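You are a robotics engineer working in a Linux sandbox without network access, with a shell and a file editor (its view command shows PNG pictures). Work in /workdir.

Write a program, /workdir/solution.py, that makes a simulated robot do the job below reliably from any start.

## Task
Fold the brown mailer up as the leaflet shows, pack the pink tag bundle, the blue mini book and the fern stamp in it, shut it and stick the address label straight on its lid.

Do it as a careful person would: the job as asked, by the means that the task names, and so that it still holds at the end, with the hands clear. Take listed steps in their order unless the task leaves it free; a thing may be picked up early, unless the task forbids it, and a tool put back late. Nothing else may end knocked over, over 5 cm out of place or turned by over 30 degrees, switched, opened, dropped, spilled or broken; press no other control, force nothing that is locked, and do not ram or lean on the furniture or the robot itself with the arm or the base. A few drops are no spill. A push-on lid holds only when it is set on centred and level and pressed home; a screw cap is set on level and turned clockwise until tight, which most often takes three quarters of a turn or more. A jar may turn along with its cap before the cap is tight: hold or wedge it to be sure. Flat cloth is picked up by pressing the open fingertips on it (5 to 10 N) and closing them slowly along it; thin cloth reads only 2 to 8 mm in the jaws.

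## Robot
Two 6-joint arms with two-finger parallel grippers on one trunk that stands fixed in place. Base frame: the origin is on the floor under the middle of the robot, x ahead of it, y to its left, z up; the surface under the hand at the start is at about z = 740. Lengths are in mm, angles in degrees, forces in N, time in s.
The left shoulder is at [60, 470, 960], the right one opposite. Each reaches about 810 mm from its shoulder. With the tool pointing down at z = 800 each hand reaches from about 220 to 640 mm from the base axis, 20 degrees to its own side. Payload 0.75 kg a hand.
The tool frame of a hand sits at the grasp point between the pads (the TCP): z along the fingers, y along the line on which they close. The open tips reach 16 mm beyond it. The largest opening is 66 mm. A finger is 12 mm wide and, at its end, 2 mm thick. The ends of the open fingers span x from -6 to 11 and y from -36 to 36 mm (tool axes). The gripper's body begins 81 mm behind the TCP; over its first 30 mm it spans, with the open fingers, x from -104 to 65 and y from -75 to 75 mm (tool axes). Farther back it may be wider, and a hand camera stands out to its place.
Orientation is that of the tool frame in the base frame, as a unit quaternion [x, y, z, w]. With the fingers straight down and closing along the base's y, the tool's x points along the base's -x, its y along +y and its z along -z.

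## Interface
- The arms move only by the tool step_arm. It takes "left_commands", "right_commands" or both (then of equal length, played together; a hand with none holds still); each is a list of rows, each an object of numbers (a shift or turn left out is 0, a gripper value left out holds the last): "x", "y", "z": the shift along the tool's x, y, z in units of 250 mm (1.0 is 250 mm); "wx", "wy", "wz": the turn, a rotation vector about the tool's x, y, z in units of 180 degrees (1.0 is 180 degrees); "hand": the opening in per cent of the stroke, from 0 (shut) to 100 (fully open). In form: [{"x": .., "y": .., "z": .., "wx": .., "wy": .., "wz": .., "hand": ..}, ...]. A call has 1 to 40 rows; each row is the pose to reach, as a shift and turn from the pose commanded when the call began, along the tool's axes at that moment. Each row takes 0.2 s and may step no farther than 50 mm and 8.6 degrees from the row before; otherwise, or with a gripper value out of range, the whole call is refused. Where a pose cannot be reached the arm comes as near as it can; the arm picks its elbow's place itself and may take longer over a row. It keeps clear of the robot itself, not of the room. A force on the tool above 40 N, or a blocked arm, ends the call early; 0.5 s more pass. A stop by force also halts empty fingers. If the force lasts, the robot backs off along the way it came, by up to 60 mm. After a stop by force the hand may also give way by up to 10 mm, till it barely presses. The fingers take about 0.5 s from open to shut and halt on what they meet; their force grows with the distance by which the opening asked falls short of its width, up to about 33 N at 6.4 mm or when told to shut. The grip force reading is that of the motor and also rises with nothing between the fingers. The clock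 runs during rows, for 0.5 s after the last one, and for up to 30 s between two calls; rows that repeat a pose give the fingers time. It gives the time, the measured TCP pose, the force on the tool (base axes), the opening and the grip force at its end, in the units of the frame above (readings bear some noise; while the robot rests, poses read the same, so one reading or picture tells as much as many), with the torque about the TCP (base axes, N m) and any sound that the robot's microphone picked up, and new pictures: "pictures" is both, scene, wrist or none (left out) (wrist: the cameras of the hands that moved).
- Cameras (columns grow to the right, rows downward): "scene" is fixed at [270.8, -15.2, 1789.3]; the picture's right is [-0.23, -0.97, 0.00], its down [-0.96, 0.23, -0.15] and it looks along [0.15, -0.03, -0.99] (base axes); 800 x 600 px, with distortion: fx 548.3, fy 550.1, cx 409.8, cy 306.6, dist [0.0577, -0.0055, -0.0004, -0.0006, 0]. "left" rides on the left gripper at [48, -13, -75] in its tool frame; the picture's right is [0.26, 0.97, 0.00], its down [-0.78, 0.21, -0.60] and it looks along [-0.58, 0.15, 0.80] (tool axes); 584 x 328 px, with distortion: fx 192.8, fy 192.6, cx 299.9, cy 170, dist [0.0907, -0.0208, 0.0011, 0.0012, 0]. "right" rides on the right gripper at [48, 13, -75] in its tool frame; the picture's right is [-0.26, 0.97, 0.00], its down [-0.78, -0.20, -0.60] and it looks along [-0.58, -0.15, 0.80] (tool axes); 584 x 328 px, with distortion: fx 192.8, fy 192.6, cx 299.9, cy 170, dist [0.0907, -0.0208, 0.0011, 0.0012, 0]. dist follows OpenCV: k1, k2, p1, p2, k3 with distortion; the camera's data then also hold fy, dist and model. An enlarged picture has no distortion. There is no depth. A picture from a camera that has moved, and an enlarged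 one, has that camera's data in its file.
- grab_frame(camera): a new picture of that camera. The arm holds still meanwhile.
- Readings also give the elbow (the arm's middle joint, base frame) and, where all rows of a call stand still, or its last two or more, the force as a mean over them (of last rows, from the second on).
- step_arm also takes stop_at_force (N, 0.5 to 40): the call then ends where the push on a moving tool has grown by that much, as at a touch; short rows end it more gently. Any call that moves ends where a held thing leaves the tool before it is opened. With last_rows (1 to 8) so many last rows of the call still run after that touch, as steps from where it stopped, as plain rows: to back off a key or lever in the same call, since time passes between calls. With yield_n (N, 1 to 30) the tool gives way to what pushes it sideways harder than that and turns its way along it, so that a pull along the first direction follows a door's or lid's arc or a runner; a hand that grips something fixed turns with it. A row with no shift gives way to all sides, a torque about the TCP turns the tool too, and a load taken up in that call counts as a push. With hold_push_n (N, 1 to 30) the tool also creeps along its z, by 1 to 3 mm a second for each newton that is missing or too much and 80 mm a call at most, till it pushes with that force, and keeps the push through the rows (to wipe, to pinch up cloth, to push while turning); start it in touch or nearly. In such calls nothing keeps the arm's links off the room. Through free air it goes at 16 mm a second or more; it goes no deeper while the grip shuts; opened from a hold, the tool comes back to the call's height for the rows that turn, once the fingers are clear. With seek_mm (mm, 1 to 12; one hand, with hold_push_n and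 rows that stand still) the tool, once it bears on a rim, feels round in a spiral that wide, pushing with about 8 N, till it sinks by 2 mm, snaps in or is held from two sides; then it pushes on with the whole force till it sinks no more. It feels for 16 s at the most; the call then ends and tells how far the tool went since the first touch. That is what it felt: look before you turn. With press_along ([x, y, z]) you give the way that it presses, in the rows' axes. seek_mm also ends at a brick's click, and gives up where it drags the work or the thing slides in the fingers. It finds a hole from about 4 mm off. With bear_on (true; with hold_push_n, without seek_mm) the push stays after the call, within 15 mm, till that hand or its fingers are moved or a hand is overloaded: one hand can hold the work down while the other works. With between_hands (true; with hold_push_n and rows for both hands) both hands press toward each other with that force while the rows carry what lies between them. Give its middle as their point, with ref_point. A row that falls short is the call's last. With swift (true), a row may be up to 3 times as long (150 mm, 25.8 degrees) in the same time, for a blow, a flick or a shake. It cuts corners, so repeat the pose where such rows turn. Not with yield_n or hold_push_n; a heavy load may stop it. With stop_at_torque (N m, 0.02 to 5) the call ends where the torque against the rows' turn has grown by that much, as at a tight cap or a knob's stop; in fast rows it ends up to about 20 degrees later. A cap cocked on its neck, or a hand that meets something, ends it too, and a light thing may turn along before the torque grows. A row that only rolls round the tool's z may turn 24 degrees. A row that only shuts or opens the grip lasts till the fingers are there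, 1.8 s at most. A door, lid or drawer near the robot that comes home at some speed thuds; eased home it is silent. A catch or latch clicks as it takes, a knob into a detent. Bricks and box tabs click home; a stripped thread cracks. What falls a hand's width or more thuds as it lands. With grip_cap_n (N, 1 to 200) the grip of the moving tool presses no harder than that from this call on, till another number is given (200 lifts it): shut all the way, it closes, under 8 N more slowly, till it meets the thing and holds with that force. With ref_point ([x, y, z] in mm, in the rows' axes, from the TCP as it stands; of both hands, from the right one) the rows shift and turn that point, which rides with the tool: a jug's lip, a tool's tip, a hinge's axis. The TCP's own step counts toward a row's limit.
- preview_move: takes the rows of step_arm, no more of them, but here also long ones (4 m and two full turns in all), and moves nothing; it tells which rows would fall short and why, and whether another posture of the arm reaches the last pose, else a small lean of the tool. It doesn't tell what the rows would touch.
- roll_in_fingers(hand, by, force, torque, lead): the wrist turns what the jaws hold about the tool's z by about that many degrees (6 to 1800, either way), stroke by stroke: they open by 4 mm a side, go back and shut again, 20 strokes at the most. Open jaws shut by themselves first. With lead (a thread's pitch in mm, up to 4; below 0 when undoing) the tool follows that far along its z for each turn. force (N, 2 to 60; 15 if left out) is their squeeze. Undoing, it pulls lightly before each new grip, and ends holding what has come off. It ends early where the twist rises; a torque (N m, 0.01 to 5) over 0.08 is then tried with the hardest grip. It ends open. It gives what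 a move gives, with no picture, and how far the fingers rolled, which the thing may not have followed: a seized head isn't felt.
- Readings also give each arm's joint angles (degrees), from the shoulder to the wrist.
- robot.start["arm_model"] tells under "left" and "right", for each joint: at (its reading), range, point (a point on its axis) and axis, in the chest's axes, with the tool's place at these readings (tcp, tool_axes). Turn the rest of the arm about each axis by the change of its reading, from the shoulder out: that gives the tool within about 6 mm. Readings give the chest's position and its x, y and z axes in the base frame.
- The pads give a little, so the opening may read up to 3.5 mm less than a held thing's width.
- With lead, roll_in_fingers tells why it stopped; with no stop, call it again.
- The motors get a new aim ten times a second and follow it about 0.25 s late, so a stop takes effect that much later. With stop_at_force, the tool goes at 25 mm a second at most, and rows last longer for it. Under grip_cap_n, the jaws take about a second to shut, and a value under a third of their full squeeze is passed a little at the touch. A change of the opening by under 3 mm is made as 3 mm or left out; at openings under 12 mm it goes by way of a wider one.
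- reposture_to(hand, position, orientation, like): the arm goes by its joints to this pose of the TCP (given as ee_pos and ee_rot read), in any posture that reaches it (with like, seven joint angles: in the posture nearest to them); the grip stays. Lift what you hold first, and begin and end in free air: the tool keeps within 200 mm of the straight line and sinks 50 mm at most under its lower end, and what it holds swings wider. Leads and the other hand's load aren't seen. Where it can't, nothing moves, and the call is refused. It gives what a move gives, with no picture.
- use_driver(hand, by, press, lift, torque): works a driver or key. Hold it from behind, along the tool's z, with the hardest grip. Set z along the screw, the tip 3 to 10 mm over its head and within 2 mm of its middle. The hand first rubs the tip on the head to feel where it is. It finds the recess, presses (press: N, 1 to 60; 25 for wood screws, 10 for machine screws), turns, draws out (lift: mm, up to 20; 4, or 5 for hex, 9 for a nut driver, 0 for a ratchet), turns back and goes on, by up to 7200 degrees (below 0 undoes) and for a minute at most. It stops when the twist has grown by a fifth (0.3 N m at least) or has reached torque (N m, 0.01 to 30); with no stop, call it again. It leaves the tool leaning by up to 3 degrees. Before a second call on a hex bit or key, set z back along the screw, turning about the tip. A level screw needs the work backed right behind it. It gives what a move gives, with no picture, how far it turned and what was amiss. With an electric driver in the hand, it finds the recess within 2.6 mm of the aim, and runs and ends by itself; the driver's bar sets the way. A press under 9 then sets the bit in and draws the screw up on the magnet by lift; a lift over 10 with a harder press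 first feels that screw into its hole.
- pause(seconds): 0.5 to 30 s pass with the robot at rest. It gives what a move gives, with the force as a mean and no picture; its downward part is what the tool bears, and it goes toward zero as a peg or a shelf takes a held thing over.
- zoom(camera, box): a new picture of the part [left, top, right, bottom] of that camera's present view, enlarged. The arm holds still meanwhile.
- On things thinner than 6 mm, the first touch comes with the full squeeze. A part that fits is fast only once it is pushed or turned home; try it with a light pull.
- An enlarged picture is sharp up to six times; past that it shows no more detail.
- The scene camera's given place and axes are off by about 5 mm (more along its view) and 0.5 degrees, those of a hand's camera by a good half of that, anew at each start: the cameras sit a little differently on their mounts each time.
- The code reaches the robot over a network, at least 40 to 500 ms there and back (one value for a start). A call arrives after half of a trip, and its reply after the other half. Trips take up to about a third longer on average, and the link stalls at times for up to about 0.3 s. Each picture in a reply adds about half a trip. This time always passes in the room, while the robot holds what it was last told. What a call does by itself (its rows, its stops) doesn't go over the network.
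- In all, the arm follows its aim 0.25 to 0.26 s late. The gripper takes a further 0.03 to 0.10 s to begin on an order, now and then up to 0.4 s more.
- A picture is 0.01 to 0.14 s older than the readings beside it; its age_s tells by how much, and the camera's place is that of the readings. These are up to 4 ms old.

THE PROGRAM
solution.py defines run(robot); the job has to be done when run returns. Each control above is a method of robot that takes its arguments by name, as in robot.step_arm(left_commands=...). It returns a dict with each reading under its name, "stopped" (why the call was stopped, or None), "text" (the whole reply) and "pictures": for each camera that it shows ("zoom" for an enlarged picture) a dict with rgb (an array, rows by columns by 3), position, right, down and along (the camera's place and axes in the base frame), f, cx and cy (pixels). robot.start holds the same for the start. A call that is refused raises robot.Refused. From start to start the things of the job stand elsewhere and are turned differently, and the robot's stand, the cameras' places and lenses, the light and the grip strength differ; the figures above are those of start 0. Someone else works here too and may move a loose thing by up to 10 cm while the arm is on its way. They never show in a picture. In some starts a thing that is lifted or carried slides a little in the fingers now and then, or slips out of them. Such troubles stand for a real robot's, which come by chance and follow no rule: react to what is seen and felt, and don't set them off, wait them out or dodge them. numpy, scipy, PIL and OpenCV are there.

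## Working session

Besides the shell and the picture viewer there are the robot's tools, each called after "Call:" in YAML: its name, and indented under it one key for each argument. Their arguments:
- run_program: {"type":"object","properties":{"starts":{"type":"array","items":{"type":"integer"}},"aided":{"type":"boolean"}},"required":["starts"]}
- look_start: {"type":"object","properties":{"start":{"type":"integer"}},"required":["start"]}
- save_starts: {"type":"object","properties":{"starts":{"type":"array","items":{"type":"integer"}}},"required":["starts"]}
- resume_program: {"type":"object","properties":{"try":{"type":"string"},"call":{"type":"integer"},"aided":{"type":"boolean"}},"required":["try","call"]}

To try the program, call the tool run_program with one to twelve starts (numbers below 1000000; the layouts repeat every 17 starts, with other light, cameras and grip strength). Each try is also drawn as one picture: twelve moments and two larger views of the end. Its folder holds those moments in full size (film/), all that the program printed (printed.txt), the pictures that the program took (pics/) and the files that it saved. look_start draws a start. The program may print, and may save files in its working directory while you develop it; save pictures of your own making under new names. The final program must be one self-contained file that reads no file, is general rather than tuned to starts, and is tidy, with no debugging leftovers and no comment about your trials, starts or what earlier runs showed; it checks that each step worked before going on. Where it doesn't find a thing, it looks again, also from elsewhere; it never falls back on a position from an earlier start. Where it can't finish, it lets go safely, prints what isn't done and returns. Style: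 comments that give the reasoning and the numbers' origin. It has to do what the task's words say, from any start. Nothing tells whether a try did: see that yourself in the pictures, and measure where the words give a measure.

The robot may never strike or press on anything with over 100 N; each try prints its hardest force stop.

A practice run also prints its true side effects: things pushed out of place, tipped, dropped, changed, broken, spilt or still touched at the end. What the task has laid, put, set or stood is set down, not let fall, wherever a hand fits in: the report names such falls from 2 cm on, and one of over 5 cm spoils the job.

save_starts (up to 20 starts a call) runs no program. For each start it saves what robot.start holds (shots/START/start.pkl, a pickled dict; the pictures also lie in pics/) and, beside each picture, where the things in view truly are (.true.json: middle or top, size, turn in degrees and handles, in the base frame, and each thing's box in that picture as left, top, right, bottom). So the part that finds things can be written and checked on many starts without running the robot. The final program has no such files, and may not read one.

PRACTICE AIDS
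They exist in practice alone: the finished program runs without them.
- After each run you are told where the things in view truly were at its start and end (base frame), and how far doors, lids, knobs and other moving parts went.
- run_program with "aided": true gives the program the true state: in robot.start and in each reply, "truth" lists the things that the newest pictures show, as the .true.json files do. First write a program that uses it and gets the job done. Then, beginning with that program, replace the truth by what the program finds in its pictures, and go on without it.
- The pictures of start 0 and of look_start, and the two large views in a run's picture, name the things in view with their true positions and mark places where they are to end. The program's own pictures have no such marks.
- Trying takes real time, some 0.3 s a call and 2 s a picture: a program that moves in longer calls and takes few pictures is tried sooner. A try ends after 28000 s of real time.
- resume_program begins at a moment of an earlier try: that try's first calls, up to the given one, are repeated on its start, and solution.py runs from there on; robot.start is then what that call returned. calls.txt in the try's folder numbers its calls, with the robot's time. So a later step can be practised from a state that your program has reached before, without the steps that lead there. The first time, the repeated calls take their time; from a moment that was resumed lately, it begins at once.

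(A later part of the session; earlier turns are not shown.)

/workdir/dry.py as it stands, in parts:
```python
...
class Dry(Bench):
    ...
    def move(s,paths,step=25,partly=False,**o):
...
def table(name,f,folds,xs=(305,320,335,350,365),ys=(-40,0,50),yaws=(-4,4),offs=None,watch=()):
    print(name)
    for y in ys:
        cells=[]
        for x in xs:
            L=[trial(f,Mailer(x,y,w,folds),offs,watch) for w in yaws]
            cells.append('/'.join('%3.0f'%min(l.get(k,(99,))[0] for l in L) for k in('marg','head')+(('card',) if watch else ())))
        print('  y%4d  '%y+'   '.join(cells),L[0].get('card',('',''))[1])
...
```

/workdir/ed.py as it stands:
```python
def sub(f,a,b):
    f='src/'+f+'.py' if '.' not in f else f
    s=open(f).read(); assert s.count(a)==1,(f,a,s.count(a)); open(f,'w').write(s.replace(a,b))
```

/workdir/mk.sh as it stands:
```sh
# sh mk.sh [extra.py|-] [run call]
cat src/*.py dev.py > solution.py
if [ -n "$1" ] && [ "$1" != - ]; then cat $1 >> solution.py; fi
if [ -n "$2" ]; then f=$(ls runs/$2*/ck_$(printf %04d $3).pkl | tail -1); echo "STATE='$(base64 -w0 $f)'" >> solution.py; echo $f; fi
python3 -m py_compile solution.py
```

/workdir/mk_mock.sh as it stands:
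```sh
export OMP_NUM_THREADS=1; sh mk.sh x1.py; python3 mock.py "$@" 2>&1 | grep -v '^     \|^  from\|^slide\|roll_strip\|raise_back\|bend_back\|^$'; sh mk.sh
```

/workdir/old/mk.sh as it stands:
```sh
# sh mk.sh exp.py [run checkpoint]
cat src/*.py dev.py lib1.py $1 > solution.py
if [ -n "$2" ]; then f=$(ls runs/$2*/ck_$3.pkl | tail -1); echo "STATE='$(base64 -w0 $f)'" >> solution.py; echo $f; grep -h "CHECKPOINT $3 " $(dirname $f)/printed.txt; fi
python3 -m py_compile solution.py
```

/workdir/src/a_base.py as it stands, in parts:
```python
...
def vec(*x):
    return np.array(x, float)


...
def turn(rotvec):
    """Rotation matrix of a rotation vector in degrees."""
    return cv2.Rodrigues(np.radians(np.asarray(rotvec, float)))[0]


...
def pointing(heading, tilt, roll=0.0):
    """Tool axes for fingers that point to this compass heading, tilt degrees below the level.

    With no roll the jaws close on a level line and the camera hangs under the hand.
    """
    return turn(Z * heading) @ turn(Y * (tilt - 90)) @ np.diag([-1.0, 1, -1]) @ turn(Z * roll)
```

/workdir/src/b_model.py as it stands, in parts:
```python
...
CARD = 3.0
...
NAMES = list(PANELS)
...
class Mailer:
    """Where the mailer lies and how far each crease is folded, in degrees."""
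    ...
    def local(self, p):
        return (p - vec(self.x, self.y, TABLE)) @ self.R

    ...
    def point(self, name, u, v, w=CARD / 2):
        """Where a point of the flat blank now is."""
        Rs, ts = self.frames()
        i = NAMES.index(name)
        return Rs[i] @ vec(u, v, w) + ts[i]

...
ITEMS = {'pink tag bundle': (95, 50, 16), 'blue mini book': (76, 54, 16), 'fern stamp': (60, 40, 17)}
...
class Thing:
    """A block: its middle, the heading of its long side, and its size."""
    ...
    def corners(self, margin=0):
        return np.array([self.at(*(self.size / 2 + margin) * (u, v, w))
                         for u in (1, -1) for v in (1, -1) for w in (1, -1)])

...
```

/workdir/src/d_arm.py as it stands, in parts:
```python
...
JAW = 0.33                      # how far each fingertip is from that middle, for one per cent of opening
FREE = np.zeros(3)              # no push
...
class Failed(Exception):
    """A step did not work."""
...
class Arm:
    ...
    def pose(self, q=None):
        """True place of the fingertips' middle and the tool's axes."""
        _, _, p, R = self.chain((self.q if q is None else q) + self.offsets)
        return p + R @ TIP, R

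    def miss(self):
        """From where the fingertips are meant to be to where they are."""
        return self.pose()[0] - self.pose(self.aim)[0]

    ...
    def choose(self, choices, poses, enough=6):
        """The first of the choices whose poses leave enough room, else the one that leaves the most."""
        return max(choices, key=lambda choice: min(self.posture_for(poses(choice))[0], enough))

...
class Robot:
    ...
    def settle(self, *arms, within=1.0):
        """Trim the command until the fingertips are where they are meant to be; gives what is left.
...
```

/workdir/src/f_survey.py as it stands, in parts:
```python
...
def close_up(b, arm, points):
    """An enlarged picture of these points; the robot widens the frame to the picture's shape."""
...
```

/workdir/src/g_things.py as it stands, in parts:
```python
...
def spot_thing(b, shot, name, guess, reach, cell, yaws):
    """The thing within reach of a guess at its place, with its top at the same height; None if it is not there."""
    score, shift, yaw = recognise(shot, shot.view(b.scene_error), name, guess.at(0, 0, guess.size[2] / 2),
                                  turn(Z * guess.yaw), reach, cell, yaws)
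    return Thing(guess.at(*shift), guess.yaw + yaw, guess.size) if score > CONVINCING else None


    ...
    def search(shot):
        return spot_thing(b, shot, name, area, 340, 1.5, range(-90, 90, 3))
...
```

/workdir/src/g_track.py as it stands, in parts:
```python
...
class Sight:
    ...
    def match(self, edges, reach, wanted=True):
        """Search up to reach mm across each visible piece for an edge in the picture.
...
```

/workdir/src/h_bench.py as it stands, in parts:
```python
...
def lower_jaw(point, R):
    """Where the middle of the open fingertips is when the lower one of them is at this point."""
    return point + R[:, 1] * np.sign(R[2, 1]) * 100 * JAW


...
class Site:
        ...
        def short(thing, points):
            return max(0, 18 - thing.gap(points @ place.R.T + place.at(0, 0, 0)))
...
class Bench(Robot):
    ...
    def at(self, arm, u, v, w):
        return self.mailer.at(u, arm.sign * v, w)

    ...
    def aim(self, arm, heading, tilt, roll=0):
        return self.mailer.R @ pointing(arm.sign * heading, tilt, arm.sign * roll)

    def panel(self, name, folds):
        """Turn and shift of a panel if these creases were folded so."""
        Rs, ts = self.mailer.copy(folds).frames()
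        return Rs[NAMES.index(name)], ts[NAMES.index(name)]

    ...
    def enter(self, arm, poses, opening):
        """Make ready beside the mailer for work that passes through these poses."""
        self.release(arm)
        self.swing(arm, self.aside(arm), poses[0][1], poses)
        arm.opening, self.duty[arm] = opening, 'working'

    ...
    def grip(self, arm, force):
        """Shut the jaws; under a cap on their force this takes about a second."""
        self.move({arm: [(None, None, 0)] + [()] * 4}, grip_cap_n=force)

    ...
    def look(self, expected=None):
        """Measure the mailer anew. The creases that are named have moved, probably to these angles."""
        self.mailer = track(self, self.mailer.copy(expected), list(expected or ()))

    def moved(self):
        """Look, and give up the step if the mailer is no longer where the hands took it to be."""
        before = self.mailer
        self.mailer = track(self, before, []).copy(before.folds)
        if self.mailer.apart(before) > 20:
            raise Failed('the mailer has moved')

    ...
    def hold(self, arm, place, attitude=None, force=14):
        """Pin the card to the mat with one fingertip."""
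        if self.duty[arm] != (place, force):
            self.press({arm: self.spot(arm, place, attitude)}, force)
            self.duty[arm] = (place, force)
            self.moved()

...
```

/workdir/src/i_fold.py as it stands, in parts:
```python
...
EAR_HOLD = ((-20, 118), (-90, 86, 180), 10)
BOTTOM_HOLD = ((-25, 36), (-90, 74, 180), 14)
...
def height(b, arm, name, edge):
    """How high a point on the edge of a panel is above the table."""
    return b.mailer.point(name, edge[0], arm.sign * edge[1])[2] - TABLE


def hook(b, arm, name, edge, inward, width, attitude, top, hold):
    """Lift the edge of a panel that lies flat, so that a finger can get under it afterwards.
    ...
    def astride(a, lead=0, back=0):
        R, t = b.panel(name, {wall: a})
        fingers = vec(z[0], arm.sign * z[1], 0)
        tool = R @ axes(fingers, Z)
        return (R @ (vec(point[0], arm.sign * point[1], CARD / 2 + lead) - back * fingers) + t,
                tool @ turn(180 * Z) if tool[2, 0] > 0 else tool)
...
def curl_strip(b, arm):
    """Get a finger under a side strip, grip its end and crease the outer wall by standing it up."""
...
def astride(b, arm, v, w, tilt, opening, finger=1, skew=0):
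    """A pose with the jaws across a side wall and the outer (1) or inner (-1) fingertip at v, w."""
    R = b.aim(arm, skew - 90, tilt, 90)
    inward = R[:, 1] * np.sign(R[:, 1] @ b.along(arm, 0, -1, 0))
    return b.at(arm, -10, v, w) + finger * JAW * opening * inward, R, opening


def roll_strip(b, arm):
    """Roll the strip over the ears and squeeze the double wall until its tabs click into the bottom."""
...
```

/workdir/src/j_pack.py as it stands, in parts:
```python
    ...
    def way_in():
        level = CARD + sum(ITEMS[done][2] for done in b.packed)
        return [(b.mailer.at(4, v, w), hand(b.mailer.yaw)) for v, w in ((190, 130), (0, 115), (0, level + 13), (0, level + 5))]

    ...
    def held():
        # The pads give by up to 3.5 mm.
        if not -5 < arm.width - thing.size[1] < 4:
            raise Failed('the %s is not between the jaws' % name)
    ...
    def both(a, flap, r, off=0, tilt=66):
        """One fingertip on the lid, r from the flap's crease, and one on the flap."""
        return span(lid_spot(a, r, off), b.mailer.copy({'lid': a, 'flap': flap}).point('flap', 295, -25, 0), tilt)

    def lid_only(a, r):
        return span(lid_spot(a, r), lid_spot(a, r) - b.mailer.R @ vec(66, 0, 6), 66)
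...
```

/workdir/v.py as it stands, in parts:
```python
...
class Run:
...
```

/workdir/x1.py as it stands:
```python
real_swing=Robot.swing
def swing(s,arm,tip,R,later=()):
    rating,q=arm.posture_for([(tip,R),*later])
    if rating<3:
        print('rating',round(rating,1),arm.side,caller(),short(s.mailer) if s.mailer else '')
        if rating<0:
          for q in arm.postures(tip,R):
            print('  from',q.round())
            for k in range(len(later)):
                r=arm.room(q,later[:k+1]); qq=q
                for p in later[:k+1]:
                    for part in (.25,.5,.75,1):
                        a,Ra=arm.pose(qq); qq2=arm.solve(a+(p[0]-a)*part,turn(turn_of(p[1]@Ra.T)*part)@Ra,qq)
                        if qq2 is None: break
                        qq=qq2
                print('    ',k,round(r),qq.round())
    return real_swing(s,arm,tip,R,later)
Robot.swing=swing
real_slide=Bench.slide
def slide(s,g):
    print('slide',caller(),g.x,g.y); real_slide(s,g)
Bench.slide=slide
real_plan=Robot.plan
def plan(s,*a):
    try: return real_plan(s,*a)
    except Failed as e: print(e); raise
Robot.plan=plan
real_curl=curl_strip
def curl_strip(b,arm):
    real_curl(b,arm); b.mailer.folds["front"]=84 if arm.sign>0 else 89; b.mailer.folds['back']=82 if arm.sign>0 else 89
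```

```bash
cd /workdir && cat > e.py <<'EOF'
from ed import sub
sub('i_fold',"((258, 70), (252, 9), (248, 4), (228, 5), (212, 18))]","((258, 70), (252, 9), (249, 3.5), (228, 4), (212, 18))]")
sub('i_fold',"""    b.enter(arm, [*under, grip(45, 26), grip(91, 5), grip(55, 15)], 100)
""","""    upright = arm.choose((91, 85, 79, 73), lambda a: [under[0], grip(45, 26), grip(a, 47 - 0.46 * a)], 4)
    rise = [grip(a, 47 - 0.46 * a) for a in np.linspace(15, upright, 6)]
    b.enter(arm, under + rise, 100)
""")
sub('i_fold',"b.move({arm: [grip(a, 47 - 0.46 * a) for a in np.linspace(15, 91, 6)]}, step=10)","b.move({arm: rise}, step=10)")
sub('i_fold',"b.move({arm: [grip(75, 10), grip(55, 15)]}, step=12)","b.move({arm: [grip(upright - 16, 10), grip(55, 15)]}, step=12)")
sub('i_fold',"if height(b, arm, inner, edge) < 12 and","if height(b, arm, inner, edge) < 8.5 and")
EOF
PYTHONPATH=. python3 e.py; grep survey runs/066_start43/printed.txt; cat > t82.py <<'EOF'
from dry import *
r=Run('066_start43'); offs=(r.arms['left'].offsets,r.arms['right'].offsets)
F={'front':87,'back':72,**{n:88 for n in NAMES if 'ear' in n}}
xs=(312,322,332,345); ys=(-140,-120,-100,-70)
for o in (offs,None,(-offs[0],-offs[1])):
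  table('hook',lambda b:hook(b, b.left, 'inner L', (-10,243.4), (0, -1), 74, (-90, 68, -90), 54, ((-12, 50), EAR_HOLD[1])),F,xs,ys,(-3,3),o)
  table('curl',lambda b:curl_strip(b,b.left),{**F,'inner L':18},xs,ys,(-3,3),o)
  G={**F,'back':88,'inner L':18,'outer L':45}
  table('roll',lambda b:roll_strip(b,b.left),G,xs,ys,(-3,3),o)
EOF
OMP_NUM_THREADS=1 python3 t82.py
```

```text
survey  @357,-117,-23.8 [-9.1  0.6  0.2] [ 0.7  0.1  0.2 -1.7  1.8 -3.2] [ 1.3  0.3 -0.3 -3.   2.1 -3.2]
hook
  y-140   12/ 36    13/ 46    13/ 56    14/ 69 
  y-120   12/ 36    12/ 46    13/ 56    14/ 69 
  y-100   11/ 36    12/ 46    12/ 56    13/ 69 
  y -70   11/ 36    11/ 46    12/ 56    13/ 69 
curl
  y-140   10/ 16    10/ 25     9/ 35    11/ 48 
  y-120   10/ 16    10/ 25     6/ 35    11/ 48 
  y-100   10/ 16     8/ 25     5/ 35    12/ 48 
  y -70   10/ 16    11/ 25    11/ 35    12/ 48 
roll
  y-140   10/ 24     8/ 28     6/ 34     4/ 45 
  y-120   15/ 24    14/ 28    12/ 34    10/ 45 
  y-100   15/ 24    16/ 28    17/ 34    15/ 45 
  y -70   14/ 24    15/ 28    15/ 34    16/ 45 
hook
  y-140   13/ 36    14/ 46    14/ 56    15/ 69 
  y-120   13/ 36    13/ 46    14/ 56    14/ 69 
  y-100   12/ 36    13/ 46    13/ 56    14/ 69 
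  y -70   12/ 36    12/ 46    13/ 56    14/ 69 
curl
  y-140   11/ 16    11/ 25     9/ 35    12/ 48 
  y-120   11/ 16    11/ 25     6/ 35    12/ 48 
  y-100   11/ 16     9/ 25     6/ 35    13/ 48 
  y -70   11/ 16    12/ 25    12/ 35    13/ 48 
roll
  y-140    9/ 24     8/ 28     6/ 34     4/ 45 
  y-120   15/ 24    13/ 28    12/ 34    10/ 45 
  y-100   16/ 24    17/ 28    17/ 34    15/ 45 
  y -70   15/ 24    16/ 28    16/ 34    17/ 45 
hook
  y-140   14/ 30    15/ 40    15/ 50    16/ 63 
  y-120   14/ 30    14/ 40    15/ 50    15/ 63 
  y-100   13/ 30    14/ 40    14/ 50    15/ 62 
  y -70   13/ 29    13/ 39    14/ 49    14/ 62 
curl
  y-140   11/  7    12/ 17     9/ 27    13/ 40 
  y-120   12/  8    11/ 17     6/ 27    13/ 40 
  y-100   12/  8     9/ 18     6/ 28    13/ 41 
  y -70   12/  8    13/ 18    13/ 28    14/ 41 
roll
  y-140    9/ 20     8/ 23     6/ 28     4/ 39 
  y-120   15/ 21    13/ 23    12/ 29    10/ 39 
  y-100   17/ 21    17/ 23    17/ 29    15/ 39 
  y -70   16/ 21    16/ 23    16/ 29    15/ 39 
```

```bash
cd /workdir && cat > e.py <<'EOF'
from ed import sub
sub('j_pack',"""    b.move({arm: [first] + swing}, step=8)
    b.settle(arm)
    # The flap must be at 106 degrees as it passes the front wall; the jaws' play takes up the rest.
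    tuck = [both(50, 108, 40), both(50, 124, 38), ()] + [both(a, 124, 38) for a in (55, 60, 66)]
    b.move({arm: tuck + [both(66, 100, 40), lid_only(67, 38)]}, step=5)
    b.look({'lid': 67, 'flap': 105})
    if b.mailer.point('flap', 320, 0) @ b.mailer.R[:, 0] < b.mailer.point('front', -134, 0) @ b.mailer.R[:, 0]:
        raise Failed('the flap is outside the front wall')
    b.move({arm: [lid_only(72, 35), lid_only(80, 30), lid_only(88, 25)]}, step=5)
""","""    b.move({arm: [first] + swing}, step=8)
    if start < 52 or b.mailer.folds['flap'] < 85:
        # The flap must be at 106 degrees as it passes the front wall; the jaws' play takes up the rest.
        tuck = [both(50, 108, 40), both(50, 124, 38), ()] + [both(a, 124, 38) for a in (55, 60, 66)]
        b.move({arm: tuck + [(), both(66, 100, 40)]}, step=5)
    b.move({arm: [lid_only(67, 38), lid_only(70, 36)]}, step=5)
    # A flap that stands on the front wall stops the lid at 59 degrees, 16 mm short.
    if arm.miss()[2] > 10:
        raise Failed('the flap has caught on the front wall')
    b.mailer.folds.update(lid=68, flap=105)
    b.moved()
    b.move({arm: [lid_only(72, 35), lid_only(80, 30), lid_only(88, 25)]}, step=5)
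""")
sub('j_pack',"""    held()
    arm.carrying = True
    b.move({arm: [above] + way_in()[:1]}, step=20)
    held()
    b.look()
""","""    held()
    off_centre(b, arm, name)
    arm.carrying = True
    b.move({arm: [above] + way_in()[:1]}, step=20)
    held()
    b.look()
    off_centre(b, arm, name)
""")
sub('j_pack',"""    b.move({arm: [over]}, step=20)
    b.settle(arm)
    held()
""","""    b.move({arm: [over]}, step=20)
    b.settle(arm)
    held()
    off_centre(b, arm, name)
""")
sub('j_pack','''def pack(b, name):''','''def off_centre(b, arm, name):
    """How far the middle of a thing in the jaws is from theirs, as far as the hand's camera can tell."""
    tip, R = arm.pose()
    meant = Thing(tip + (ITEMS[name][2] / 2 - 5) * Z, np.degrees(np.arctan2(R[1, 0], R[0, 0])), ITEMS[name])
    seen = spot_thing(b, close_up(b, arm, meant.corners(30)), name, meant, 40, 0.7, (-4, 0, 4))
    return (seen or meant).centre - meant.centre


def pack(b, name):''')
EOF
PYTHONPATH=. python3 e.py; sh mk_mock.sh 9 | grep -v MOCK
```

```text
label style 0 tilt 46
673 label in hand (1, array([0., 0., 0.]), 0) (array([0., 0., 0.]), np.float64(0.0)) width 2.2
The label lies 0 degrees off straight.
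The mailer is folded, packed, shut and labelled.
start 9 t 1348 calls 718
```

```bash
cd /workdir && cat > sm.py <<'EOF'
# sm.py run : one-line-per-start summary of the steps taken
import re,glob,sys,numpy as np
AB={'raise_front':'RF','raise_back':'RB','bend_back':'BB','set_wall':'sw','fold_back_ear':'be','fold_front_ear':'fe','hook':'h','curl_strip':'CU','roll_strip':'r','build_side':'mv','pack':'P','fold_flap':'FL','fold_wing':'W','shut_lid':'LID','stick_label':'LB','smooth_label':'SM','hold_for_ear':'mv','shut_box':'.','fold_box':'!','':'!'}
for d in sorted(glob.glob('runs/%s_start*'%sys.argv[1]),key=lambda d:int(d.split('start')[1])):
    out=[]; qs=[]; worst=0
    for l in open(d+'/printed.txt'):
        m=re.match(r'(\d+) \d+s ([a-z_]*)(<[^:]*)?: (.*)',l)
        if not m: continue
        q=[float(x) for x in l.split(' q ')[-1].split()] if ' q ' in l else []
        if q: qs.append(max(q))
        if len(q)>1: out.append('[wide %s]'%m.group(1))
        if m.group(2)=='moved': continue
        g=lambda k:(re.search(r'(?:^| )%s=(-?\d+)'%k,m.group(4)) or [0,'0'])[1]
        k=AB.get(m.group(2),m.group(2)); s='R' if int(g('oR'))>20 or (k in('be','fe') and int(g('BeR'))>20) else 'L'
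        v={'RF':g('F'),'RB':g('B'),'BB':g('B'),'sw':g('F')+'/'+g('B'),'be':g('Be'+s),'fe':g('Fe'+s),'CU':g('o'+s),'r':g('t'+s)+'/'+g('i'+s),'FL':g('flap'),'LID':g('lid')}.get(k,'')
        out.append(k+v)
    F=[(np.linalg.norm([float(x) for x in f.split()]),l.split()[1]) for l in open(d+'/trace.txt') for f in re.findall(r'F \[([^\]]*)\]',l)]
    print(d.split('start')[1]+':',*out,'| qmin',min(qs),'Fmax %d %s'%max(F))
EOF
python3 sm.py 066
```

```text
34: RF0 RF0 h h RF21 RF90 RB0 h RB82 BB86 sw88/76 be87 fe87 be88 fe87 h CU49 sw86/84 mv sw93/84 sw91/86 r81/36 r81/99 mv h CU44 r78/37 r82/98 mv P ! P P . FL60 W W . LID66 LID87 LB SM | qmin 0.74 Fmax 24 settle:587
35: RF0 RF0 h h RF90 RB0 RB0 h RB81 BB78 BB90 sw78/77 be91 fe88 mv be89 fe85 mv h CU49 sw88/86 r80/37 r81/99 mv h CU43 r80/38 r80/99 [wide 706] r81/100 mv P P P . FL61 W W . LID62 . LID66 LID87 LB SM | qmin 0.52 Fmax 29 roll_strip:1716
36: RF0 RF0 RF0 h h RF89 RB0 RB0 h RB82 BB87 sw90/76 mv be89 fe88 be87 fe86 h CU48 sw87/84 sw87/85 r77/41 r82/98 mv h CU42 r80/37 r76/59 r70/107 r81/100 mv P P ! P . FL62 W W . LID64 LID86 LB SM | qmin 0.73 Fmax 28 roll_strip:1716
37: RF0 RF0 h h RF86 RB0 RB0 h RB83 BB93 sw75/77 mv be91 fe86 be87 fe88 h CU49 sw87/86 r78/38 r80/100 mv h CU43 r84/36 r82/98 mv P P P . FL60 W W . LID64 . LID66 . LID66 LID88 LB SM | qmin 0.68 Fmax 30 settle:587
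38: RF0 RF0 h h RF87 RB0 RB0 h RB82 BB86 sw86/77 mv be89 fe87 be87 fe87 mv h CU49 sw87/85 sw87/88 r80/38 r81/99 mv h CU42 r82/36 r81/99 mv P P P . FL63 W W . LID65 . LID69 LID87 LB SM | qmin 0.66 Fmax 23 press:1285
39: RF0 RF0 h h RF90 RB0 RB0 h RB83 BB88 sw90/76 mv be91 fe86 be89 fe88 h h h h h h | qmin 0.7 Fmax 27 hook:1411
40: RF0 RF0 h RF90 RB0 RB0 h RB80 BB92 sw78/77 mv be90 fe85 be87 fe88 mv h CU48 sw83/89 sw86/89 r80/38 r81/99 mv h CU43 r81/36 r82/99 mv P P P . FL61 W W . LID63 LID86 LB SM | qmin 0.76 Fmax 25 settle:587
43: RF0 RF0 h h RF83 RF82 RF82 RF92 RB0 RB0 h RB83 BB86 sw90/76 mv be89 fe88 be90 fe85 mv h ! ! ! ! ! | qmin 0.65 Fmax 25 slide:1359
44: RF0 RF0 RF0 h h RF22 RF88 RB0 RB0 h RB82 BB87 sw89/75 mv be89 fe83 fe84 be88 fe86 h CU49 sw88/84 sw87/87 r84/37 r81/100 mv h CU42 r82/38 r82/99 mv P P P . FL61 W W . LID64 LID87 LB SM | qmin 0.69 Fmax 27 roll_strip:1704
45: RF0 RF0 h h h RF88 RB0 RB0 h RB82 BB90 sw81/76 mv be90 fe86 be88 fe87 h CU49 sw86/87 sw87/86 sw87/86 r82/39 r81/100 mv h CU42 r85/35 r81/99 mv P P P . FL61 W W . LID62 LID87 LB SM | qmin 0.74 Fmax 26 hook:1411
46: RF0 RF0 h RF90 RB0 RB0 h RB81 BB88 sw87/76 mv be87 fe87 be91 fe86 mv h CU49 sw87/85 r80/38 r74/61 r70/106 r81/99 mv h CU42 r74/45 r82/99 mv P P P . FL63 W W . LID64 LID86 LB SM | qmin 0.75 Fmax 26 hook:1411
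48: RF0 RF0 RF0 h RF91 RB0 RB0 h RB82 BB91 sw79/77 mv be88 fe88 be88 fe86 h CU48 sw86/87 r96/18 r82/99 mv h CU42 r82/39 r82/98 mv P P P . FL60 W W . LID64 . LID67 LID88 LB SM | qmin 0.75 Fmax 27 settle:587
```

```bash
cd /workdir && for s in 34 35 38 44; do grep 'curl_strip' runs/066_start$s/trace.txt | cut -c1-130 | awk 'NR%5==4'; done; for s in 35 36 46; do echo == $s; grep 'roll_strip' runs/066_start$s/trace.txt | sed 's/roll_strip:17//' | cut -c1-100 | awk -v s=$s '(s==46 && $3=="l") || (s!=46 && $3=="r")'; grep -E 'heard|roll_strip<' runs/066_start$s/printed.txt | sed -E 's/ (flap|lid|w[LR])=[0-9?-]+//g; s/<build_side<fold_box//; s/\|.*//' | cut -c1-150; done
```

```text
485 curl_strip:1664 l tip [-33.  84. 114.] miss [-0.3  2.3 -4. ] F [-6. 12. -4.] w 1.9
634 curl_strip:1664 r tip [-20. -90. 128.] miss [13.  -8.6 10.1] F [ -7. -19.  10.] w 3.3
552 curl_strip:1664 l tip [-34.  85. 113.] miss [-1.1  3.5 -5.1] F [-5. 10. -4.] w 1.8
665 curl_strip:1664 r tip [-19. -89. 129.] miss [13.9 -7.6 10.9] F [ -6. -19.   8.] w 3.2
526 curl_strip:1664 l tip [-33.  85. 112.] miss [ 0.5  3.5 -5.8] F [-8. 14. -4.] w 1.7
650 curl_strip:1664 r tip [-16. -92. 127.] miss [ 17.4 -10.4   9. ] F [ -7. -17.   7.] w 3.1
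563 curl_strip:1664 l tip [-34.  85. 113.] miss [-1.3  3.  -5.2] F [-5. 10. -5.] w 2.0
691 curl_strip:1664 r tip [-15. -92. 124.] miss [ 18.2 -10.5   6.4] F [ -5. -19.   8.] w 3.4
== 35
675 01 r tip [ -10. -228.   60.] miss [-0.4 -0.7 -0.8] F [-0. -0.  2.] w 39.8
676 02 r tip [  -9. -133.   73.] miss [ 1.1 -0.6 -0.6] F [-4. -5.  3.] w 65.6
680 04 r tip [  -8. -112.   67.] miss [2.1 2.4 4. ] F [-4. -6.  7.] w 65.6
681 05 r tip [ -9. -65.  42.] miss [1.5 1.9 2.3] F [-2. -5.  3.] w 60.8
687 10 r tip [-11. -75.  26.] miss [-0.6  4.7  4.2] F [-3. -5.  4.] w 33.1
691 12 r tip [ -8. -88.  21.] miss [1.9 1.9 1.1] F [ 3.  6. -2.] w 8.4
692 16 r tip [ -8. -89.  21.] miss [1.7 1.  1.1] F [1. 0. 6.] w 8.4
693 16 r tip [ -8. -89.  20.] miss [1.7 0.9 2.3] F [-3. -3. 23.] w 8.4
694 16 r tip [ -8. -89.  20.] miss [1.9 1.2 4.3] F [-3. -4. 29.] w 8.4
695 24 r tip [ -9. -70.  32.] miss [ 1.5 -0.2 -2.6] F [ 4.  7. -3.] w 52.8
698 10 r tip [ -9. -79.  20.] miss [ 0.9  0.2 -2.3] F [-3. -6.  1.] w 34.8
702 12 r tip [ -9. -90.  22.] miss [ 0.6 -0.1  1.7] F [4. 6. 0.] w 8.2
594 1077s roll_strip: F=86 B=85 FeL=90 BeL=91 oL=90 tL=80 iL=37 FeR=85 BeR=89? tR=-14? iR=16? @338,15,-1.0 
  NOTE 600 heard: click, click
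602 1086s roll_strip: F=87 B=87 FeL=90 BeL=90 oL=90 tL=81 iL=99 FeR=84 BeR=89? tR=-15? iR=17? @339,15,-1.0 
686 1221s roll_strip: F=88 B=88 FeL=89? BeL=90? oL=87 tL=78 iL=98 FeR=90 BeR=90 oR=90 tR=80 iR=38 @338,29,-1.0 
  NOTE 695 heard: click, click
697 1236s roll_strip: F=89 B=89 FeL=89? BeL=90? oL=86 tL=78 iL=98 FeR=90 BeR=90 oR=90 tR=80 iR=99 @340,30,-1.0 
706 1243s roll_strip: F=89 B=89 FeL=89? BeL=90? oL=72 tL=45 iL=98 FeR=90 BeR=90 oR=90 tR=81 iR=100 @341,32,-1.0 tilt 5 
== 36
677 01 r tip [ -10. -229.   59.] miss [-0.3 -0.  -0.4] F [0. 0. 2.] w 39.9
678 02 r tip [  -9. -133.   74.] miss [ 0.9 -0.6  0.3] F [-4. -6.  2.] w 65.5
682 04 r tip [  -8. -116.   67.] miss [ 1.9 -1.3  4.2] F [ -6. -13.   9.] w 64.8
683 05 r tip [ -7. -66.  42.] miss [2.9 0.8 2.9] F [-3. -7.  3.] w 60.9
689 10 r tip [-11. -76.  27.] miss [-0.6  3.9  4.7] F [-3. -7.  4.] w 31.8
692 12 r tip [-10. -88.  22.] miss [-0.1  2.1  2.2] F [4. 7. 0.] w 20.6
693 24 r tip [-10. -74.  31.] miss [ 0.3 -4.1 -3.3] F [-1.  1. -3.] w 53.9
696 10 r tip [ -9. -80.  20.] miss [ 1.1 -0.7 -2.4] F [-4. -7.  2.] w 33.9
699 12 r tip [-10. -90.  20.] miss [-0.2  0.4  0.5] F [4. 7. 0.] w 11.9
700 24 r tip [ -8. -71.  34.] miss [ 2.  -1.1 -0.4] F [ 1. -0. -3.] w 53.2
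703 10 r tip [-10. -82.  19.] miss [-0.2 -2.1 -2.9] F [-4. -7.  2.] w 33.2
707 12 r tip [ -8. -91.  19.] miss [ 2.1 -1.5 -0.6] F [3. 6. 0.] w 8.4
708 16 r tip [ -7. -92.  18.] miss [ 3.3 -2.  -2. ] F [-2. -6.  8.] w 8.8
709 16 r tip [ -7. -92.  17.] miss [ 2.8 -1.7 -0.9] F [-3. -7. 16.] w 8.8
589 1054s roll_strip: F=86 B=85 FeL=90 BeL=90 oL=90 tL=77 iL=41 FeR=86 BeR=87? tR=-21? iR=22? @330,9,-1.8 
  NOTE 597 heard: click, click
599 1066s roll_strip: F=87 B=87 FeL=90 BeL=90 oL=90 tL=82 iL=98 FeR=86 BeR=87? tR=-21? iR=23? @332,10,-1.8 
688 1206s roll_strip: F=88 B=88 FeL=87? BeL=91? oL=89 tL=82 iL=97 FeR=90 BeR=90 oR=90 tR=80 iR=37 @341,79,0.2 
695 1214s roll_strip: F=88 B=88 FeL=87? BeL=91? oL=90 tL=82 iL=97 FeR=89 BeR=89 oR=87 tR=76 iR=59 @341,75,0.2 
702 1221s roll_strip: F=88 B=88 FeL=87? BeL=91? oL=90 tL=82 iL=97 FeR=90 BeR=90 oR=90 tR=70 iR=107 @344,72,-0.8 
  NOTE 709 heard: click, click
711 1231s roll_strip: F=89 B=89 FeL=87? BeL=91? oL=89 tL=82 iL=97 FeR=90 BeR=90 oR=90 tR=81 iR=100 @347,68,0.2 
== 46
511 01 l tip [-10. 221.  67.] miss [-0.2  0.4  0.2] F [ 0. -0.  2.] w 40.0
512 02 l tip [ -8. 133.  74.] miss [ 2.   0.2 -0.3] F [-4.  5.  2.] w 65.9
516 04 l tip [-10. 115.  67.] miss [-0.   0.6  3.9] F [-6. 10. 10.] w 65.0
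517 05 l tip [-11.  66.  41.] miss [-0.5 -1.3  2.1] F [-4.  6.  2.] w 61.1
523 10 l tip [-12.  77.  25.] miss [-1.7 -2.2  2.9] F [-4.  6.  2.] w 32.0
527 12 l tip [-9. 88. 23.] miss [ 0.5 -1.9  3.3] F [ 3. -5. -0.] w 19.8
528 24 l tip [-10.  72.  33.] miss [-0.   2.4 -1.4] F [ 4. -7. -2.] w 52.5
531 10 l tip [-9. 80. 21.] miss [ 0.9  0.9 -1. ] F [-4.  7.  2.] w 33.9
535 12 l tip [-8. 88. 23.] miss [ 1.5 -2.1  2.8] F [ 5. -7. -0.] w 12.2
536 24 l tip [-9. 65. 38.] miss [ 1.  -5.   3.6] F [-0.  1. -4.] w 52.2
539 10 l tip [-10.  76.  23.] miss [-0.5 -3.8  0.9] F [-5.  6.  2.] w 32.6
542 12 l tip [-10.  88.  22.] miss [ 0.3 -1.9  2.3] F [ 4. -8.  1.] w 8.3
543 16 l tip [-9. 88. 22.] miss [ 0.8 -1.8  2.1] F [-2.  4. 11.] w 9.0
544 16 l tip [-9. 89. 16.] miss [ 0.9 -1.4 -2.4] F [-2.  1. 13.] w 9.0
522 1150s roll_strip: F=85 B=85 FeL=90 BeL=90 oL=90 tL=80 iL=38 FeR=86 BeR=91? tR=-22? iR=25? @339,-31,-0.4 
530 1162s roll_strip: F=85 B=85 FeL=89 BeL=89 oL=87 tL=74 iL=61 FeR=85 BeR=91? tR=-24? iR=26? @341,-29,-0.4 
538 1174s roll_strip: F=85 B=85 FeL=90 BeL=90 oL=90 tL=70 iL=106 FeR=85 BeR=91? tR=-26? iR=29? @346,-33,-0.4 
  NOTE 544 heard: click, click
546 1186s roll_strip: F=87 B=87 FeL=90 BeL=90 oL=90 tL=81 iL=99 FeR=85 BeR=91? tR=-26? iR=28? @347,-35,-0.4 
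632 1354s roll_strip: F=88 B=88 FeL=90? BeL=92? oL=87 tL=77 iL=98 FeR=90 BeR=91 oR=90 tR=74 iR=45 @341,39,-0.4 
  NOTE 639 heard: click, click
641 1367s roll_strip: F=89 B=89 FeL=90? BeL=92? oL=87 tL=77 iL=98 FeR=90 BeR=90 oR=90 tR=82 iR=99 @340,38,-0.4 
```

```bash
cd /workdir && for s in 35 44; do grep 'curl_strip' runs/066_start$s/trace.txt | cut -c1-130; done; cat > t83.py <<'EOF'
from dry import *
r=Run('066_start35'); offs=(r.arms['left'].offsets,r.arms['right'].offsets); print(offs)
F={'front':87,'back':88,**{n:88 for n in NAMES if 'ear' in n}}
for side in 'left','right':
    b=Dry(1,Mailer(338,29,0,F),offs); arm=getattr(b,side); b.watchfor=('lid','flap','wing L','wing R','back')
    mv=b.move
    def move(p,*a,**k):
        mv(p,*a,**k); tip,R=arm.pose(); print(arm.q.round(),b.mailer.local(tip).round(),R.T.round(1).tolist(),b.low.get('card'))
    b.move=move
    curl_strip(b,arm)
print(arm.range)
EOF
python3 t83.py
```

```text
546 curl_strip:1658 l tip [-34. 226.  27.] miss [-0.8  0.7 -1.1] F [-2.  3.  3.] w 65.8
550 curl_strip:1660 l tip [-32. 170.  55.] miss [0.7 0.6 0.7] F [-1.  2. -5.] w 66.0
551 curl_strip:1661 l tip [-32. 189.  38.] miss [ 1.2 -6.2  2. ] F [ 3. -6.  2.] w 2.0
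552 curl_strip:1664 l tip [-34.  85. 113.] miss [-1.1  3.5 -5.1] F [-5. 10. -4.] w 1.8
554 curl_strip:1666 l tip [-35. 144. 102.] miss [-1.8 -2.3 -2.7] F [  5. -10.  -8.] w 1.9
660 curl_strip:1658 r tip [ -33. -226.   27.] miss [ 0.2 -1.1 -1.3] F [-3. -3.  4.] w 65.8
663 curl_strip:1660 r tip [ -33. -170.   54.] miss [ 0.2 -0.9 -0.7] F [-0. -1. -4.] w 65.9
664 curl_strip:1661 r tip [ -34. -188.   39.] miss [-1.4  6.3  2.4] F [2. 6. 1.] w 1.9
665 curl_strip:1664 r tip [-19. -89. 129.] miss [13.9 -7.6 10.9] F [ -6. -19.   8.] w 3.2
667 curl_strip:1666 r tip [ -35. -145.  102.] miss [-1.8  1.4 -3. ] F [ 6.  9. -7.] w 1.8
557 curl_strip:1658 l tip [-35. 225.  29.] miss [-1.7  0.4  0.8] F [-3.  2.  3.] w 66.0
561 curl_strip:1660 l tip [-31. 170.  55.] miss [1.7 0.7 0.3] F [ 0.  2. -5.] w 66.0
562 curl_strip:1661 l tip [-33. 189.  39.] miss [-0.1 -5.4  2.2] F [ 1. -5.  3.] w 2.2
563 curl_strip:1664 l tip [-34.  85. 113.] miss [-1.3  3.  -5.2] F [-5. 10. -5.] w 2.0
565 curl_strip:1666 l tip [-36. 144. 101.] miss [-3.  -2.3 -3.5] F [  6. -10.  -9.] w 2.0
685 curl_strip:1658 r tip [ -34. -226.   29.] miss [-0.7 -0.6  1.3] F [-1. -2.  3.] w 65.9
689 curl_strip:1660 r tip [ -30. -169.   52.] miss [ 3.  -0.1 -2.5] F [-0. -3. -5.] w 66.0
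690 curl_strip:1661 r tip [ -31. -188.   38.] miss [1.7 6.3 2.1] F [ 4.  8. -1.] w 2.2
691 curl_strip:1664 r tip [-15. -92. 124.] miss [ 18.2 -10.5   6.4] F [ -5. -19.   8.] w 3.4
693 curl_strip:1666 r tip [ -36. -144.   99.] miss [-3.2  2.  -6. ] F [  6.   9. -10.] w 2.0
(array([ 1.1,  0.4, -0.2, -1.3, -1.6, -1.9]), array([ 0.1,  0.1, -0.3, -1.4,  1.3,  0.7]))
[ 19.  19. 140.  79.  35. -50.] [-33. 225.  28.] [[-1.0, 0.0, -0.0], [0.0, 0.8, -0.6], [0.0, -0.6, -0.8]] (np.float64(105.81690943660674), 'curl_strip:1660')
[ 30.  16. 135.  75.  33. -33.] [-33. 169.  54.] [[-1.0, -0.0, -0.0], [-0.0, 0.8, -0.6], [0.0, -0.6, -0.8]] (np.float64(56.801287297127075), 'curl_strip:1662')
[ 25.  18. 137.  79.  33. -43.] [-33. 195.  36.] [[-1.0, -0.0, -0.0], [-0.0, 0.8, -0.6], [0.0, -0.6, -0.8]] (np.float64(56.801287297127075), 'curl_strip:1662')
[58. 31. 83. -6. 80. 63.] [-33.  82. 118.] [[-1.0, 0.0, 0.0], [0.0, 1.0, 0.2], [0.0, 0.2, -1.0]] (np.float64(3.5198760939258738), 'curl_strip:1666')
[ 44.  11. 118.  14.  45.  39.] [-33. 146. 105.] [[-1.0, 0.0, -0.0], [0.0, 1.0, -0.2], [-0.0, -0.2, -1.0]] (np.float64(3.105035921638077), 'curl_strip:1668')
[ 44.  11. 118.  14.  45.  39.] [-33. 146. 105.] [[-1.0, 0.0, -0.0], [0.0, 1.0, -0.2], [-0.0, -0.2, -1.0]] (np.float64(3.105035921638077), 'curl_strip:1668')
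[ 21. -13. 118.  13.  72.  20.] [-18. 290. 235.] [[-1.0, -0.0, -0.0], [-0.0, 1.0, -0.2], [0.0, -0.2, -1.0]] (np.float64(3.105035921638077), 'curl_strip:1668')
[ 31.  21. 134.  83.  28. -45.] [ -33. -225.   28.] [[-1.0, -0.0, -0.0], [-0.0, 0.8, 0.6], [0.0, 0.6, -0.8]] (np.float64(105.81691627806241), 'curl_strip:1660')
[ 40.  20. 127.  74.  26. -25.] [ -33. -169.   54.] [[-1.0, 0.0, -0.0], [0.0, 0.8, 0.6], [0.0, 0.6, -0.8]] (np.float64(56.801296873117415), 'curl_strip:1662')
[ 36.  21. 131.  81.  27. -37.] [ -33. -195.   36.] [[-1.0, 0.0, -0.0], [0.0, 0.8, 0.6], [0.0, 0.6, -0.8]] (np.float64(56.801296873117415), 'curl_strip:1662')
[62. 41. 65. -5. 86. 63.] [-33. -82. 118.] [[-1.0, -0.0, 0.0], [-0.0, 1.0, -0.2], [0.0, -0.2, -1.0]] (np.float64(3.5178877360379244), 'curl_strip:1666')
[ 51.  18. 107.  12.  45.  44.] [ -33. -146.  105.] [[-1.0, -0.0, -0.0], [-0.0, 1.0, 0.2], [-0.0, 0.2, -1.0]] (np.float64(3.1048368469930208), 'curl_strip:1668')
[ 51.  18. 107.  12.  45.  44.] [ -33. -146.  105.] [[-1.0, -0.0, -0.0], [-0.0, 1.0, 0.2], [-0.0, 0.2, -1.0]] (np.float64(3.1048368469930208), 'curl_strip:1668')
[ 31.  -8. 114.  12.  68.  26.] [ -18. -299.  235.] [[-1.0, 0.0, -0.0], [0.0, 1.0, 0.2], [0.0, 0.2, -1.0]] (np.float64(3.1048368469930208), 'curl_strip:1668')
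[[-175.  175.]
 [-104.   70.]
 [   2.  178.]
 [-175.  175.]
 [-105.  126.]
 [-175.  175.]]
```

```bash
cd /workdir && cat > e.py <<'EOF'
from ed import sub
sub('i_fold',"""
    def grip(a, bend, opening=0):
        R, t = b.panel(inner, {outer: a, top: 8, inner: bend})
        return (R @ vec(-33, arm.sign * 211.1, JAW * opening or CARD / 2) + t,
                R @ pointing(-90 * arm.sign, 0, -90 * arm.sign), opening)
    R = b.aim(arm, -90, 55, -90)
    under = [(lower_jaw(b.at(arm, -33, v, w), R), R)""","""    askew = turn(-9 * Y)        # lets the hand pass in front of the upright lid

    def grip(a, bend, opening=0):
        R, t = b.panel(inner, {outer: a, top: 8, inner: bend})
        return (R @ vec(-40, arm.sign * 211.1, JAW * opening or CARD / 2) + t,
                R @ pointing(-90 * arm.sign, 0, -90 * arm.sign) @ askew, opening)
    R = b.aim(arm, -90, 55, -90) @ askew
    under = [(lower_jaw(b.at(arm, -40, v, w), R), R)""")
EOF
PYTHONPATH=. python3 e.py; cat > t82.py <<'EOF'
from dry import *
F={'front':88,'back':89,**{n:88 for n in NAMES if 'ear' in n},'outer L':90,'top L':82,'inner L':98}
xs=(322,332,345); W=('lid','flap','wing L','wing R','back','front','outer L','top L')
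table('hookR',lambda b:hook(b, b.right, 'inner R', (-10,243.4), (0, -1), 74, (-90, 68, -90), 54, ((-12, 50), EAR_HOLD[1])),F,xs,(25,80),(-3,3),None,W)
table('curlR',lambda b:curl_strip(b,b.right),{**F,'inner R':18},xs,(25,80),(-3,3),None,W)
table('holdL',lambda b:b.hold(b.left,*BOTTOM_HOLD),{**F,'inner R':18},xs,(25,80),(-3,3),None,W)
table('rollR',lambda b:roll_strip(b,b.right),{**F,'inner R':18,'outer R':48},xs,(25,80),(-3,3),None,W)
G={**F,'outer L':0,'top L':0,'inner L':18,'back':76}
table('curlL',lambda b:curl_strip(b,b.left),G,xs,(-120,-70,0,50),(-3,3),None,W[:6])
EOF
OMP_NUM_THREADS=1 python3 t82.py
```

```text
hookR
  y  25   12/ 46/  1    13/ 56/  1    13/ 69/  1 press:1285
  y  80   12/ 46/  1    13/ 56/  1    14/ 69/  1 press:1285
curlR
  y  25    6/  2/ 16     7/ 12/ 16     7/ 25/ 16 curl_strip:1669
  y  80    5/  2/ 16     6/ 12/ 16     6/ 25/ 16 curl_strip:1669
holdL
  y  25   16/ 33/ 12    17/ 43/ 13    17/ 56/ 13 press:1285
  y  80   14/ 33/ 12    15/ 43/ 13    15/ 56/ 13 press:1285
rollR
  y  25   10/ 28/ 10    10/ 34/ 10     9/ 45/ 10 roll_strip:1713
  y  80   16/ 28/ 10    17/ 34/ 10    17/ 45/ 10 roll_strip:1713
curlL
  y-120    5/  2/ 65     5/ 12/ 65     6/ 25/ 65 curl_strip:1667
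  y -70    5/  2/ 65     6/ 12/ 65     7/ 25/ 65 curl_strip:1667
  y   0    7/  2/ 65     7/ 12/ 65     8/ 25/ 65 curl_strip:1667
  y  50    8/  2/ 65     8/ 12/ 65     9/ 25/ 65 curl_strip:1667
```

```bash
cd /workdir && cat > e.py <<'EOF'
from ed import sub
sub('i_fold',"""    askew = turn(-9 * Y)        # lets the hand pass in front of the upright lid

    def grip(a, bend, opening=0):
        R, t = b.panel(inner, {outer: a, top: 8, inner: bend})
        return (R @ vec(-40, arm.sign * 211.1, JAW * opening or CARD / 2) + t,
                R @ pointing(-90 * arm.sign, 0, -90 * arm.sign) @ askew, opening)
    R = b.aim(arm, -90, 55, -90) @ askew
    under = [(lower_jaw(b.at(arm, -40, v, w), R), R)""",'''
    def grip(a, bend, opening=0):
        """The hand swivels toward the robot as it rises, so as to pass in front of the lid."""
        R, t = b.panel(inner, {outer: a, top: 8, inner: bend})
        return (R @ vec(-35, arm.sign * 211.1, JAW * opening or CARD / 2) + t,
                R @ pointing(-90 * arm.sign, 0, -90 * arm.sign) @ turn(-min(a / 5, 11) * Y), opening)
    R = b.aim(arm, -90, 55, -90)
    under = [(lower_jaw(b.at(arm, -35, v, w), R), R)''')
sub('i_fold',"b.at(arm, -33, 250, 130)","b.at(arm, -35, 250, 130)")
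sub('i_fold',"((-12, 50), EAR_HOLD[1])","((-19, 50), EAR_HOLD[1])")
sub('i_fold',"""        if b.clicks > heard:
            b.mailer.folds.update({outer: 90, top: 82, inner: 98})
            b.duty[arm] = 'side wall'
            b.locked.add(arm)
            return b.look()
        # Where the tabs have stalled on the bottom, each fresh squeeze sets the creases a little further.
        shut = arm.width < 10.2
        b.move({arm: [(None, None, None, FREE), astride(b, arm, 96, 30, 80, 80), (), ()]})
        b.look({top: 60, inner: 80})
        if shut and attempt:
            break
""","""        if b.clicks > heard:
            b.mailer.folds.update({outer: 90, top: 82, inner: 98})
            b.duty[arm] = 'side wall'
            b.locked.add(arm)
            return b.look()
        # Where the tabs have stalled on the bottom, each fresh squeeze sets the creases a little further.
        stalled += arm.width < 10.2
        b.move({arm: [(None, None, None, FREE), astride(b, arm, 96, 30, 80, 80), (), ()]})
        b.look({top: 60, inner: 80})
        if stalled == 3 and b.clicks == heard:
            break
""")
sub('i_fold',"""    heard = b.clicks
    for attempt in range(5):""","""    heard, stalled = b.clicks, 0
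    for attempt in range(7):""")
EOF
PYTHONPATH=. python3 e.py; sed -i 's/(-12, 50)/(-19, 50)/' t82.py; OMP_NUM_THREADS=1 python3 t82.py; sh mk_mock.sh 9 2 | grep -v 'front_ear'
```

```text
hookR
  y  25   12/ 39/  4    13/ 49/  6    13/ 62/  7 press:1285
  y  80   12/ 39/  4    13/ 49/  6    14/ 62/  7 press:1285
curlR
  y  25   11/ 23/ 15    11/ 33/ 15    12/ 46/ 15 curl_strip:1669
  y  80   10/ 23/ 15    11/ 33/ 15    12/ 46/ 15 curl_strip:1669
holdL
  y  25   16/ 33/ 12    17/ 43/ 13    17/ 56/ 13 press:1285
  y  80   14/ 33/ 12    15/ 43/ 13    15/ 56/ 13 press:1285
rollR
  y  25   10/ 28/ 10    10/ 34/ 10     9/ 45/ 10 roll_strip:1713
  y  80   16/ 28/ 10    17/ 34/ 10    17/ 45/ 10 roll_strip:1713
curlL
  y-120   10/ 23/ 62     7/ 33/ 62    12/ 46/ 62 curl_strip:1667
  y -70   11/ 23/ 62    11/ 33/ 62    12/ 46/ 62 curl_strip:1667
  y   0   11/ 23/ 62    12/ 33/ 62    12/ 46/ 62 curl_strip:1667
  y  50   12/ 23/ 62    12/ 33/ 62    13/ 46/ 62 curl_strip:1667
MOCK call 616 move<move<peel_label right feeder 5
label style 0 tilt 46
627 label in hand (1, array([0., 0., 0.]), 0) (array([0., 0., 0.]), np.float64(0.0)) width 2.2
The label lies 0 degrees off straight.
The mailer is folded, packed, shut and labelled.
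start 9 t 1259 calls 672
label style 0 tilt 46
640 label in hand (1, array([0., 0., 0.]), 0) (array([0., 0., 0.]), np.float64(0.0)) width 2.2
The label lies 0 degrees off straight.
The mailer is folded, packed, shut and labelled.
start 2 t 1270 calls 685
```

```bash
cd /workdir && cat > e.py <<'EOF'
from ed import sub
sub('i_fold',"""            b.mailer.folds.update({outer: 90, top: 82, inner: 98})
""","""            b.move({arm: [(None, square[1])]})
            b.mailer.folds.update({outer: 90, top: 82, inner: 98})
""")
EOF
PYTHONPATH=. python3 e.py; sh mk.sh; cat > ms.py <<'EOF'
import re,glob,sys,numpy as np,collections
D=collections.defaultdict(list)
for d in glob.glob('runs/%s_start*'%sys.argv[1]):
    for l in open(d+'/trace.txt'):
        for h,m,f in re.findall(r'([lr]) tip \[[^\]]*\] miss \[([^\]]*)\] F \[([^\]]*)\]',l):
            D[l.split()[1],h].append((np.linalg.norm(np.array(m.split(),float)),np.linalg.norm(np.array(f.split(),float)),d.split('start')[1]+':'+l.split()[0],m))
for k,v in sorted(D.items(),key=lambda kv:int(kv[0][0].split(':')[1])):
    w=max(v)
    if w[0]>float(sys.argv[2]): print(*k,'n',len(v),'med %.1f max %.1f [%s] F %d at %s'%(np.median([x[0] for x in v]),w[0],' '.join(w[3].split()),w[1],w[2]))
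EOF
python3 ms.py 066 9
```

```text
settle:587 l n 1070 med 1.9 max 14.2 [11.1 8.8 0.] F 12 at 44:459
settle:587 r n 881 med 1.7 max 9.8 [7.5 -0.4 6.3] F 21 at 43:396
leave:1200 l n 285 med 2.2 max 12.5 [-4.6 -11.6 0.5] F 4 at 45:446
leave:1200 r n 254 med 2.1 max 11.5 [-3.2 5.7 -9.5] F 6 at 37:343
ungrip:1209 l n 106 med 3.6 max 12.1 [9.8 3.2 -6.3] F 1 at 44:350
ungrip:1209 r n 69 med 2.2 max 13.6 [6.1 4.7 11.2] F 2 at 37:869
let_go:1228 r n 5 med 5.0 max 12.7 [5.8 4.1 10.5] F 2 at 37:868
press:1283 r n 200 med 1.8 max 10.8 [1.1 6.4 8.6] F 2 at 44:288
slide:1354 l n 71 med 2.6 max 12.9 [4. 12.2 1.1] F 10 at 43:84
slide:1354 r n 71 med 3.6 max 13.3 [4.3 -12.6 0.8] F 3 at 44:84
slide:1359 l n 155 med 8.4 max 32.1 [18. 26.6 0.4] F 10 at 48:106
slide:1359 r n 155 med 11.2 max 37.7 [23.8 -29.2 -1.6] F 7 at 40:106
hook:1415 l n 768 med 4.4 max 47.5 [40.9 24.1 1.8] F 4 at 43:134
raise_front:1448 l n 13 med 9.3 max 13.9 [-4.7 -5.2 12.] F 24 at 43:263
raise_front:1451 l n 13 med 11.1 max 13.3 [8.6 5.3 -8.7] F 10 at 39:207
raise_back:1505 l n 11 med 8.0 max 9.1 [8.3 3.7 -1.] F 5 at 37:305
raise_back:1517 l n 11 med 7.8 max 9.3 [5. -0.1 -7.8] F 5 at 44:349
bend_back:1544 l n 7 med 10.5 max 12.1 [7.2 -0.1 9.7] F 19 at 48:314
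bend_back:1544 r n 5 med 10.7 max 11.8 [8.8 -0. 7.9] F 18 at 43:395
bend_back:1549 l n 7 med 5.7 max 15.8 [-7.8 -3. -13.4] F 8 at 40:303
bend_back:1549 r n 5 med 1.7 max 18.8 [-7.9 6.9 -15.6] F 8 at 37:342
fold_front_ear:1611 l n 13 med 4.2 max 14.1 [11.3 8.5 0.4] F 12 at 44:458
curl_strip:1664 r n 10 med 20.5 max 22.9 [18.8 -11.8 5.6] F 19 at 46:614
roll_strip:1704 r n 10 med 5.5 max 10.2 [5.8 -5.9 6.] F 26 at 45:692
shut_lid:1932 r n 15 med 10.7 max 16.7 [12.9 -1. 10.6] F 4 at 35:885
shut_lid:1936 r n 10 med 8.4 max 12.7 [11.1 -0.9 6.1] F 4 at 40:824
```

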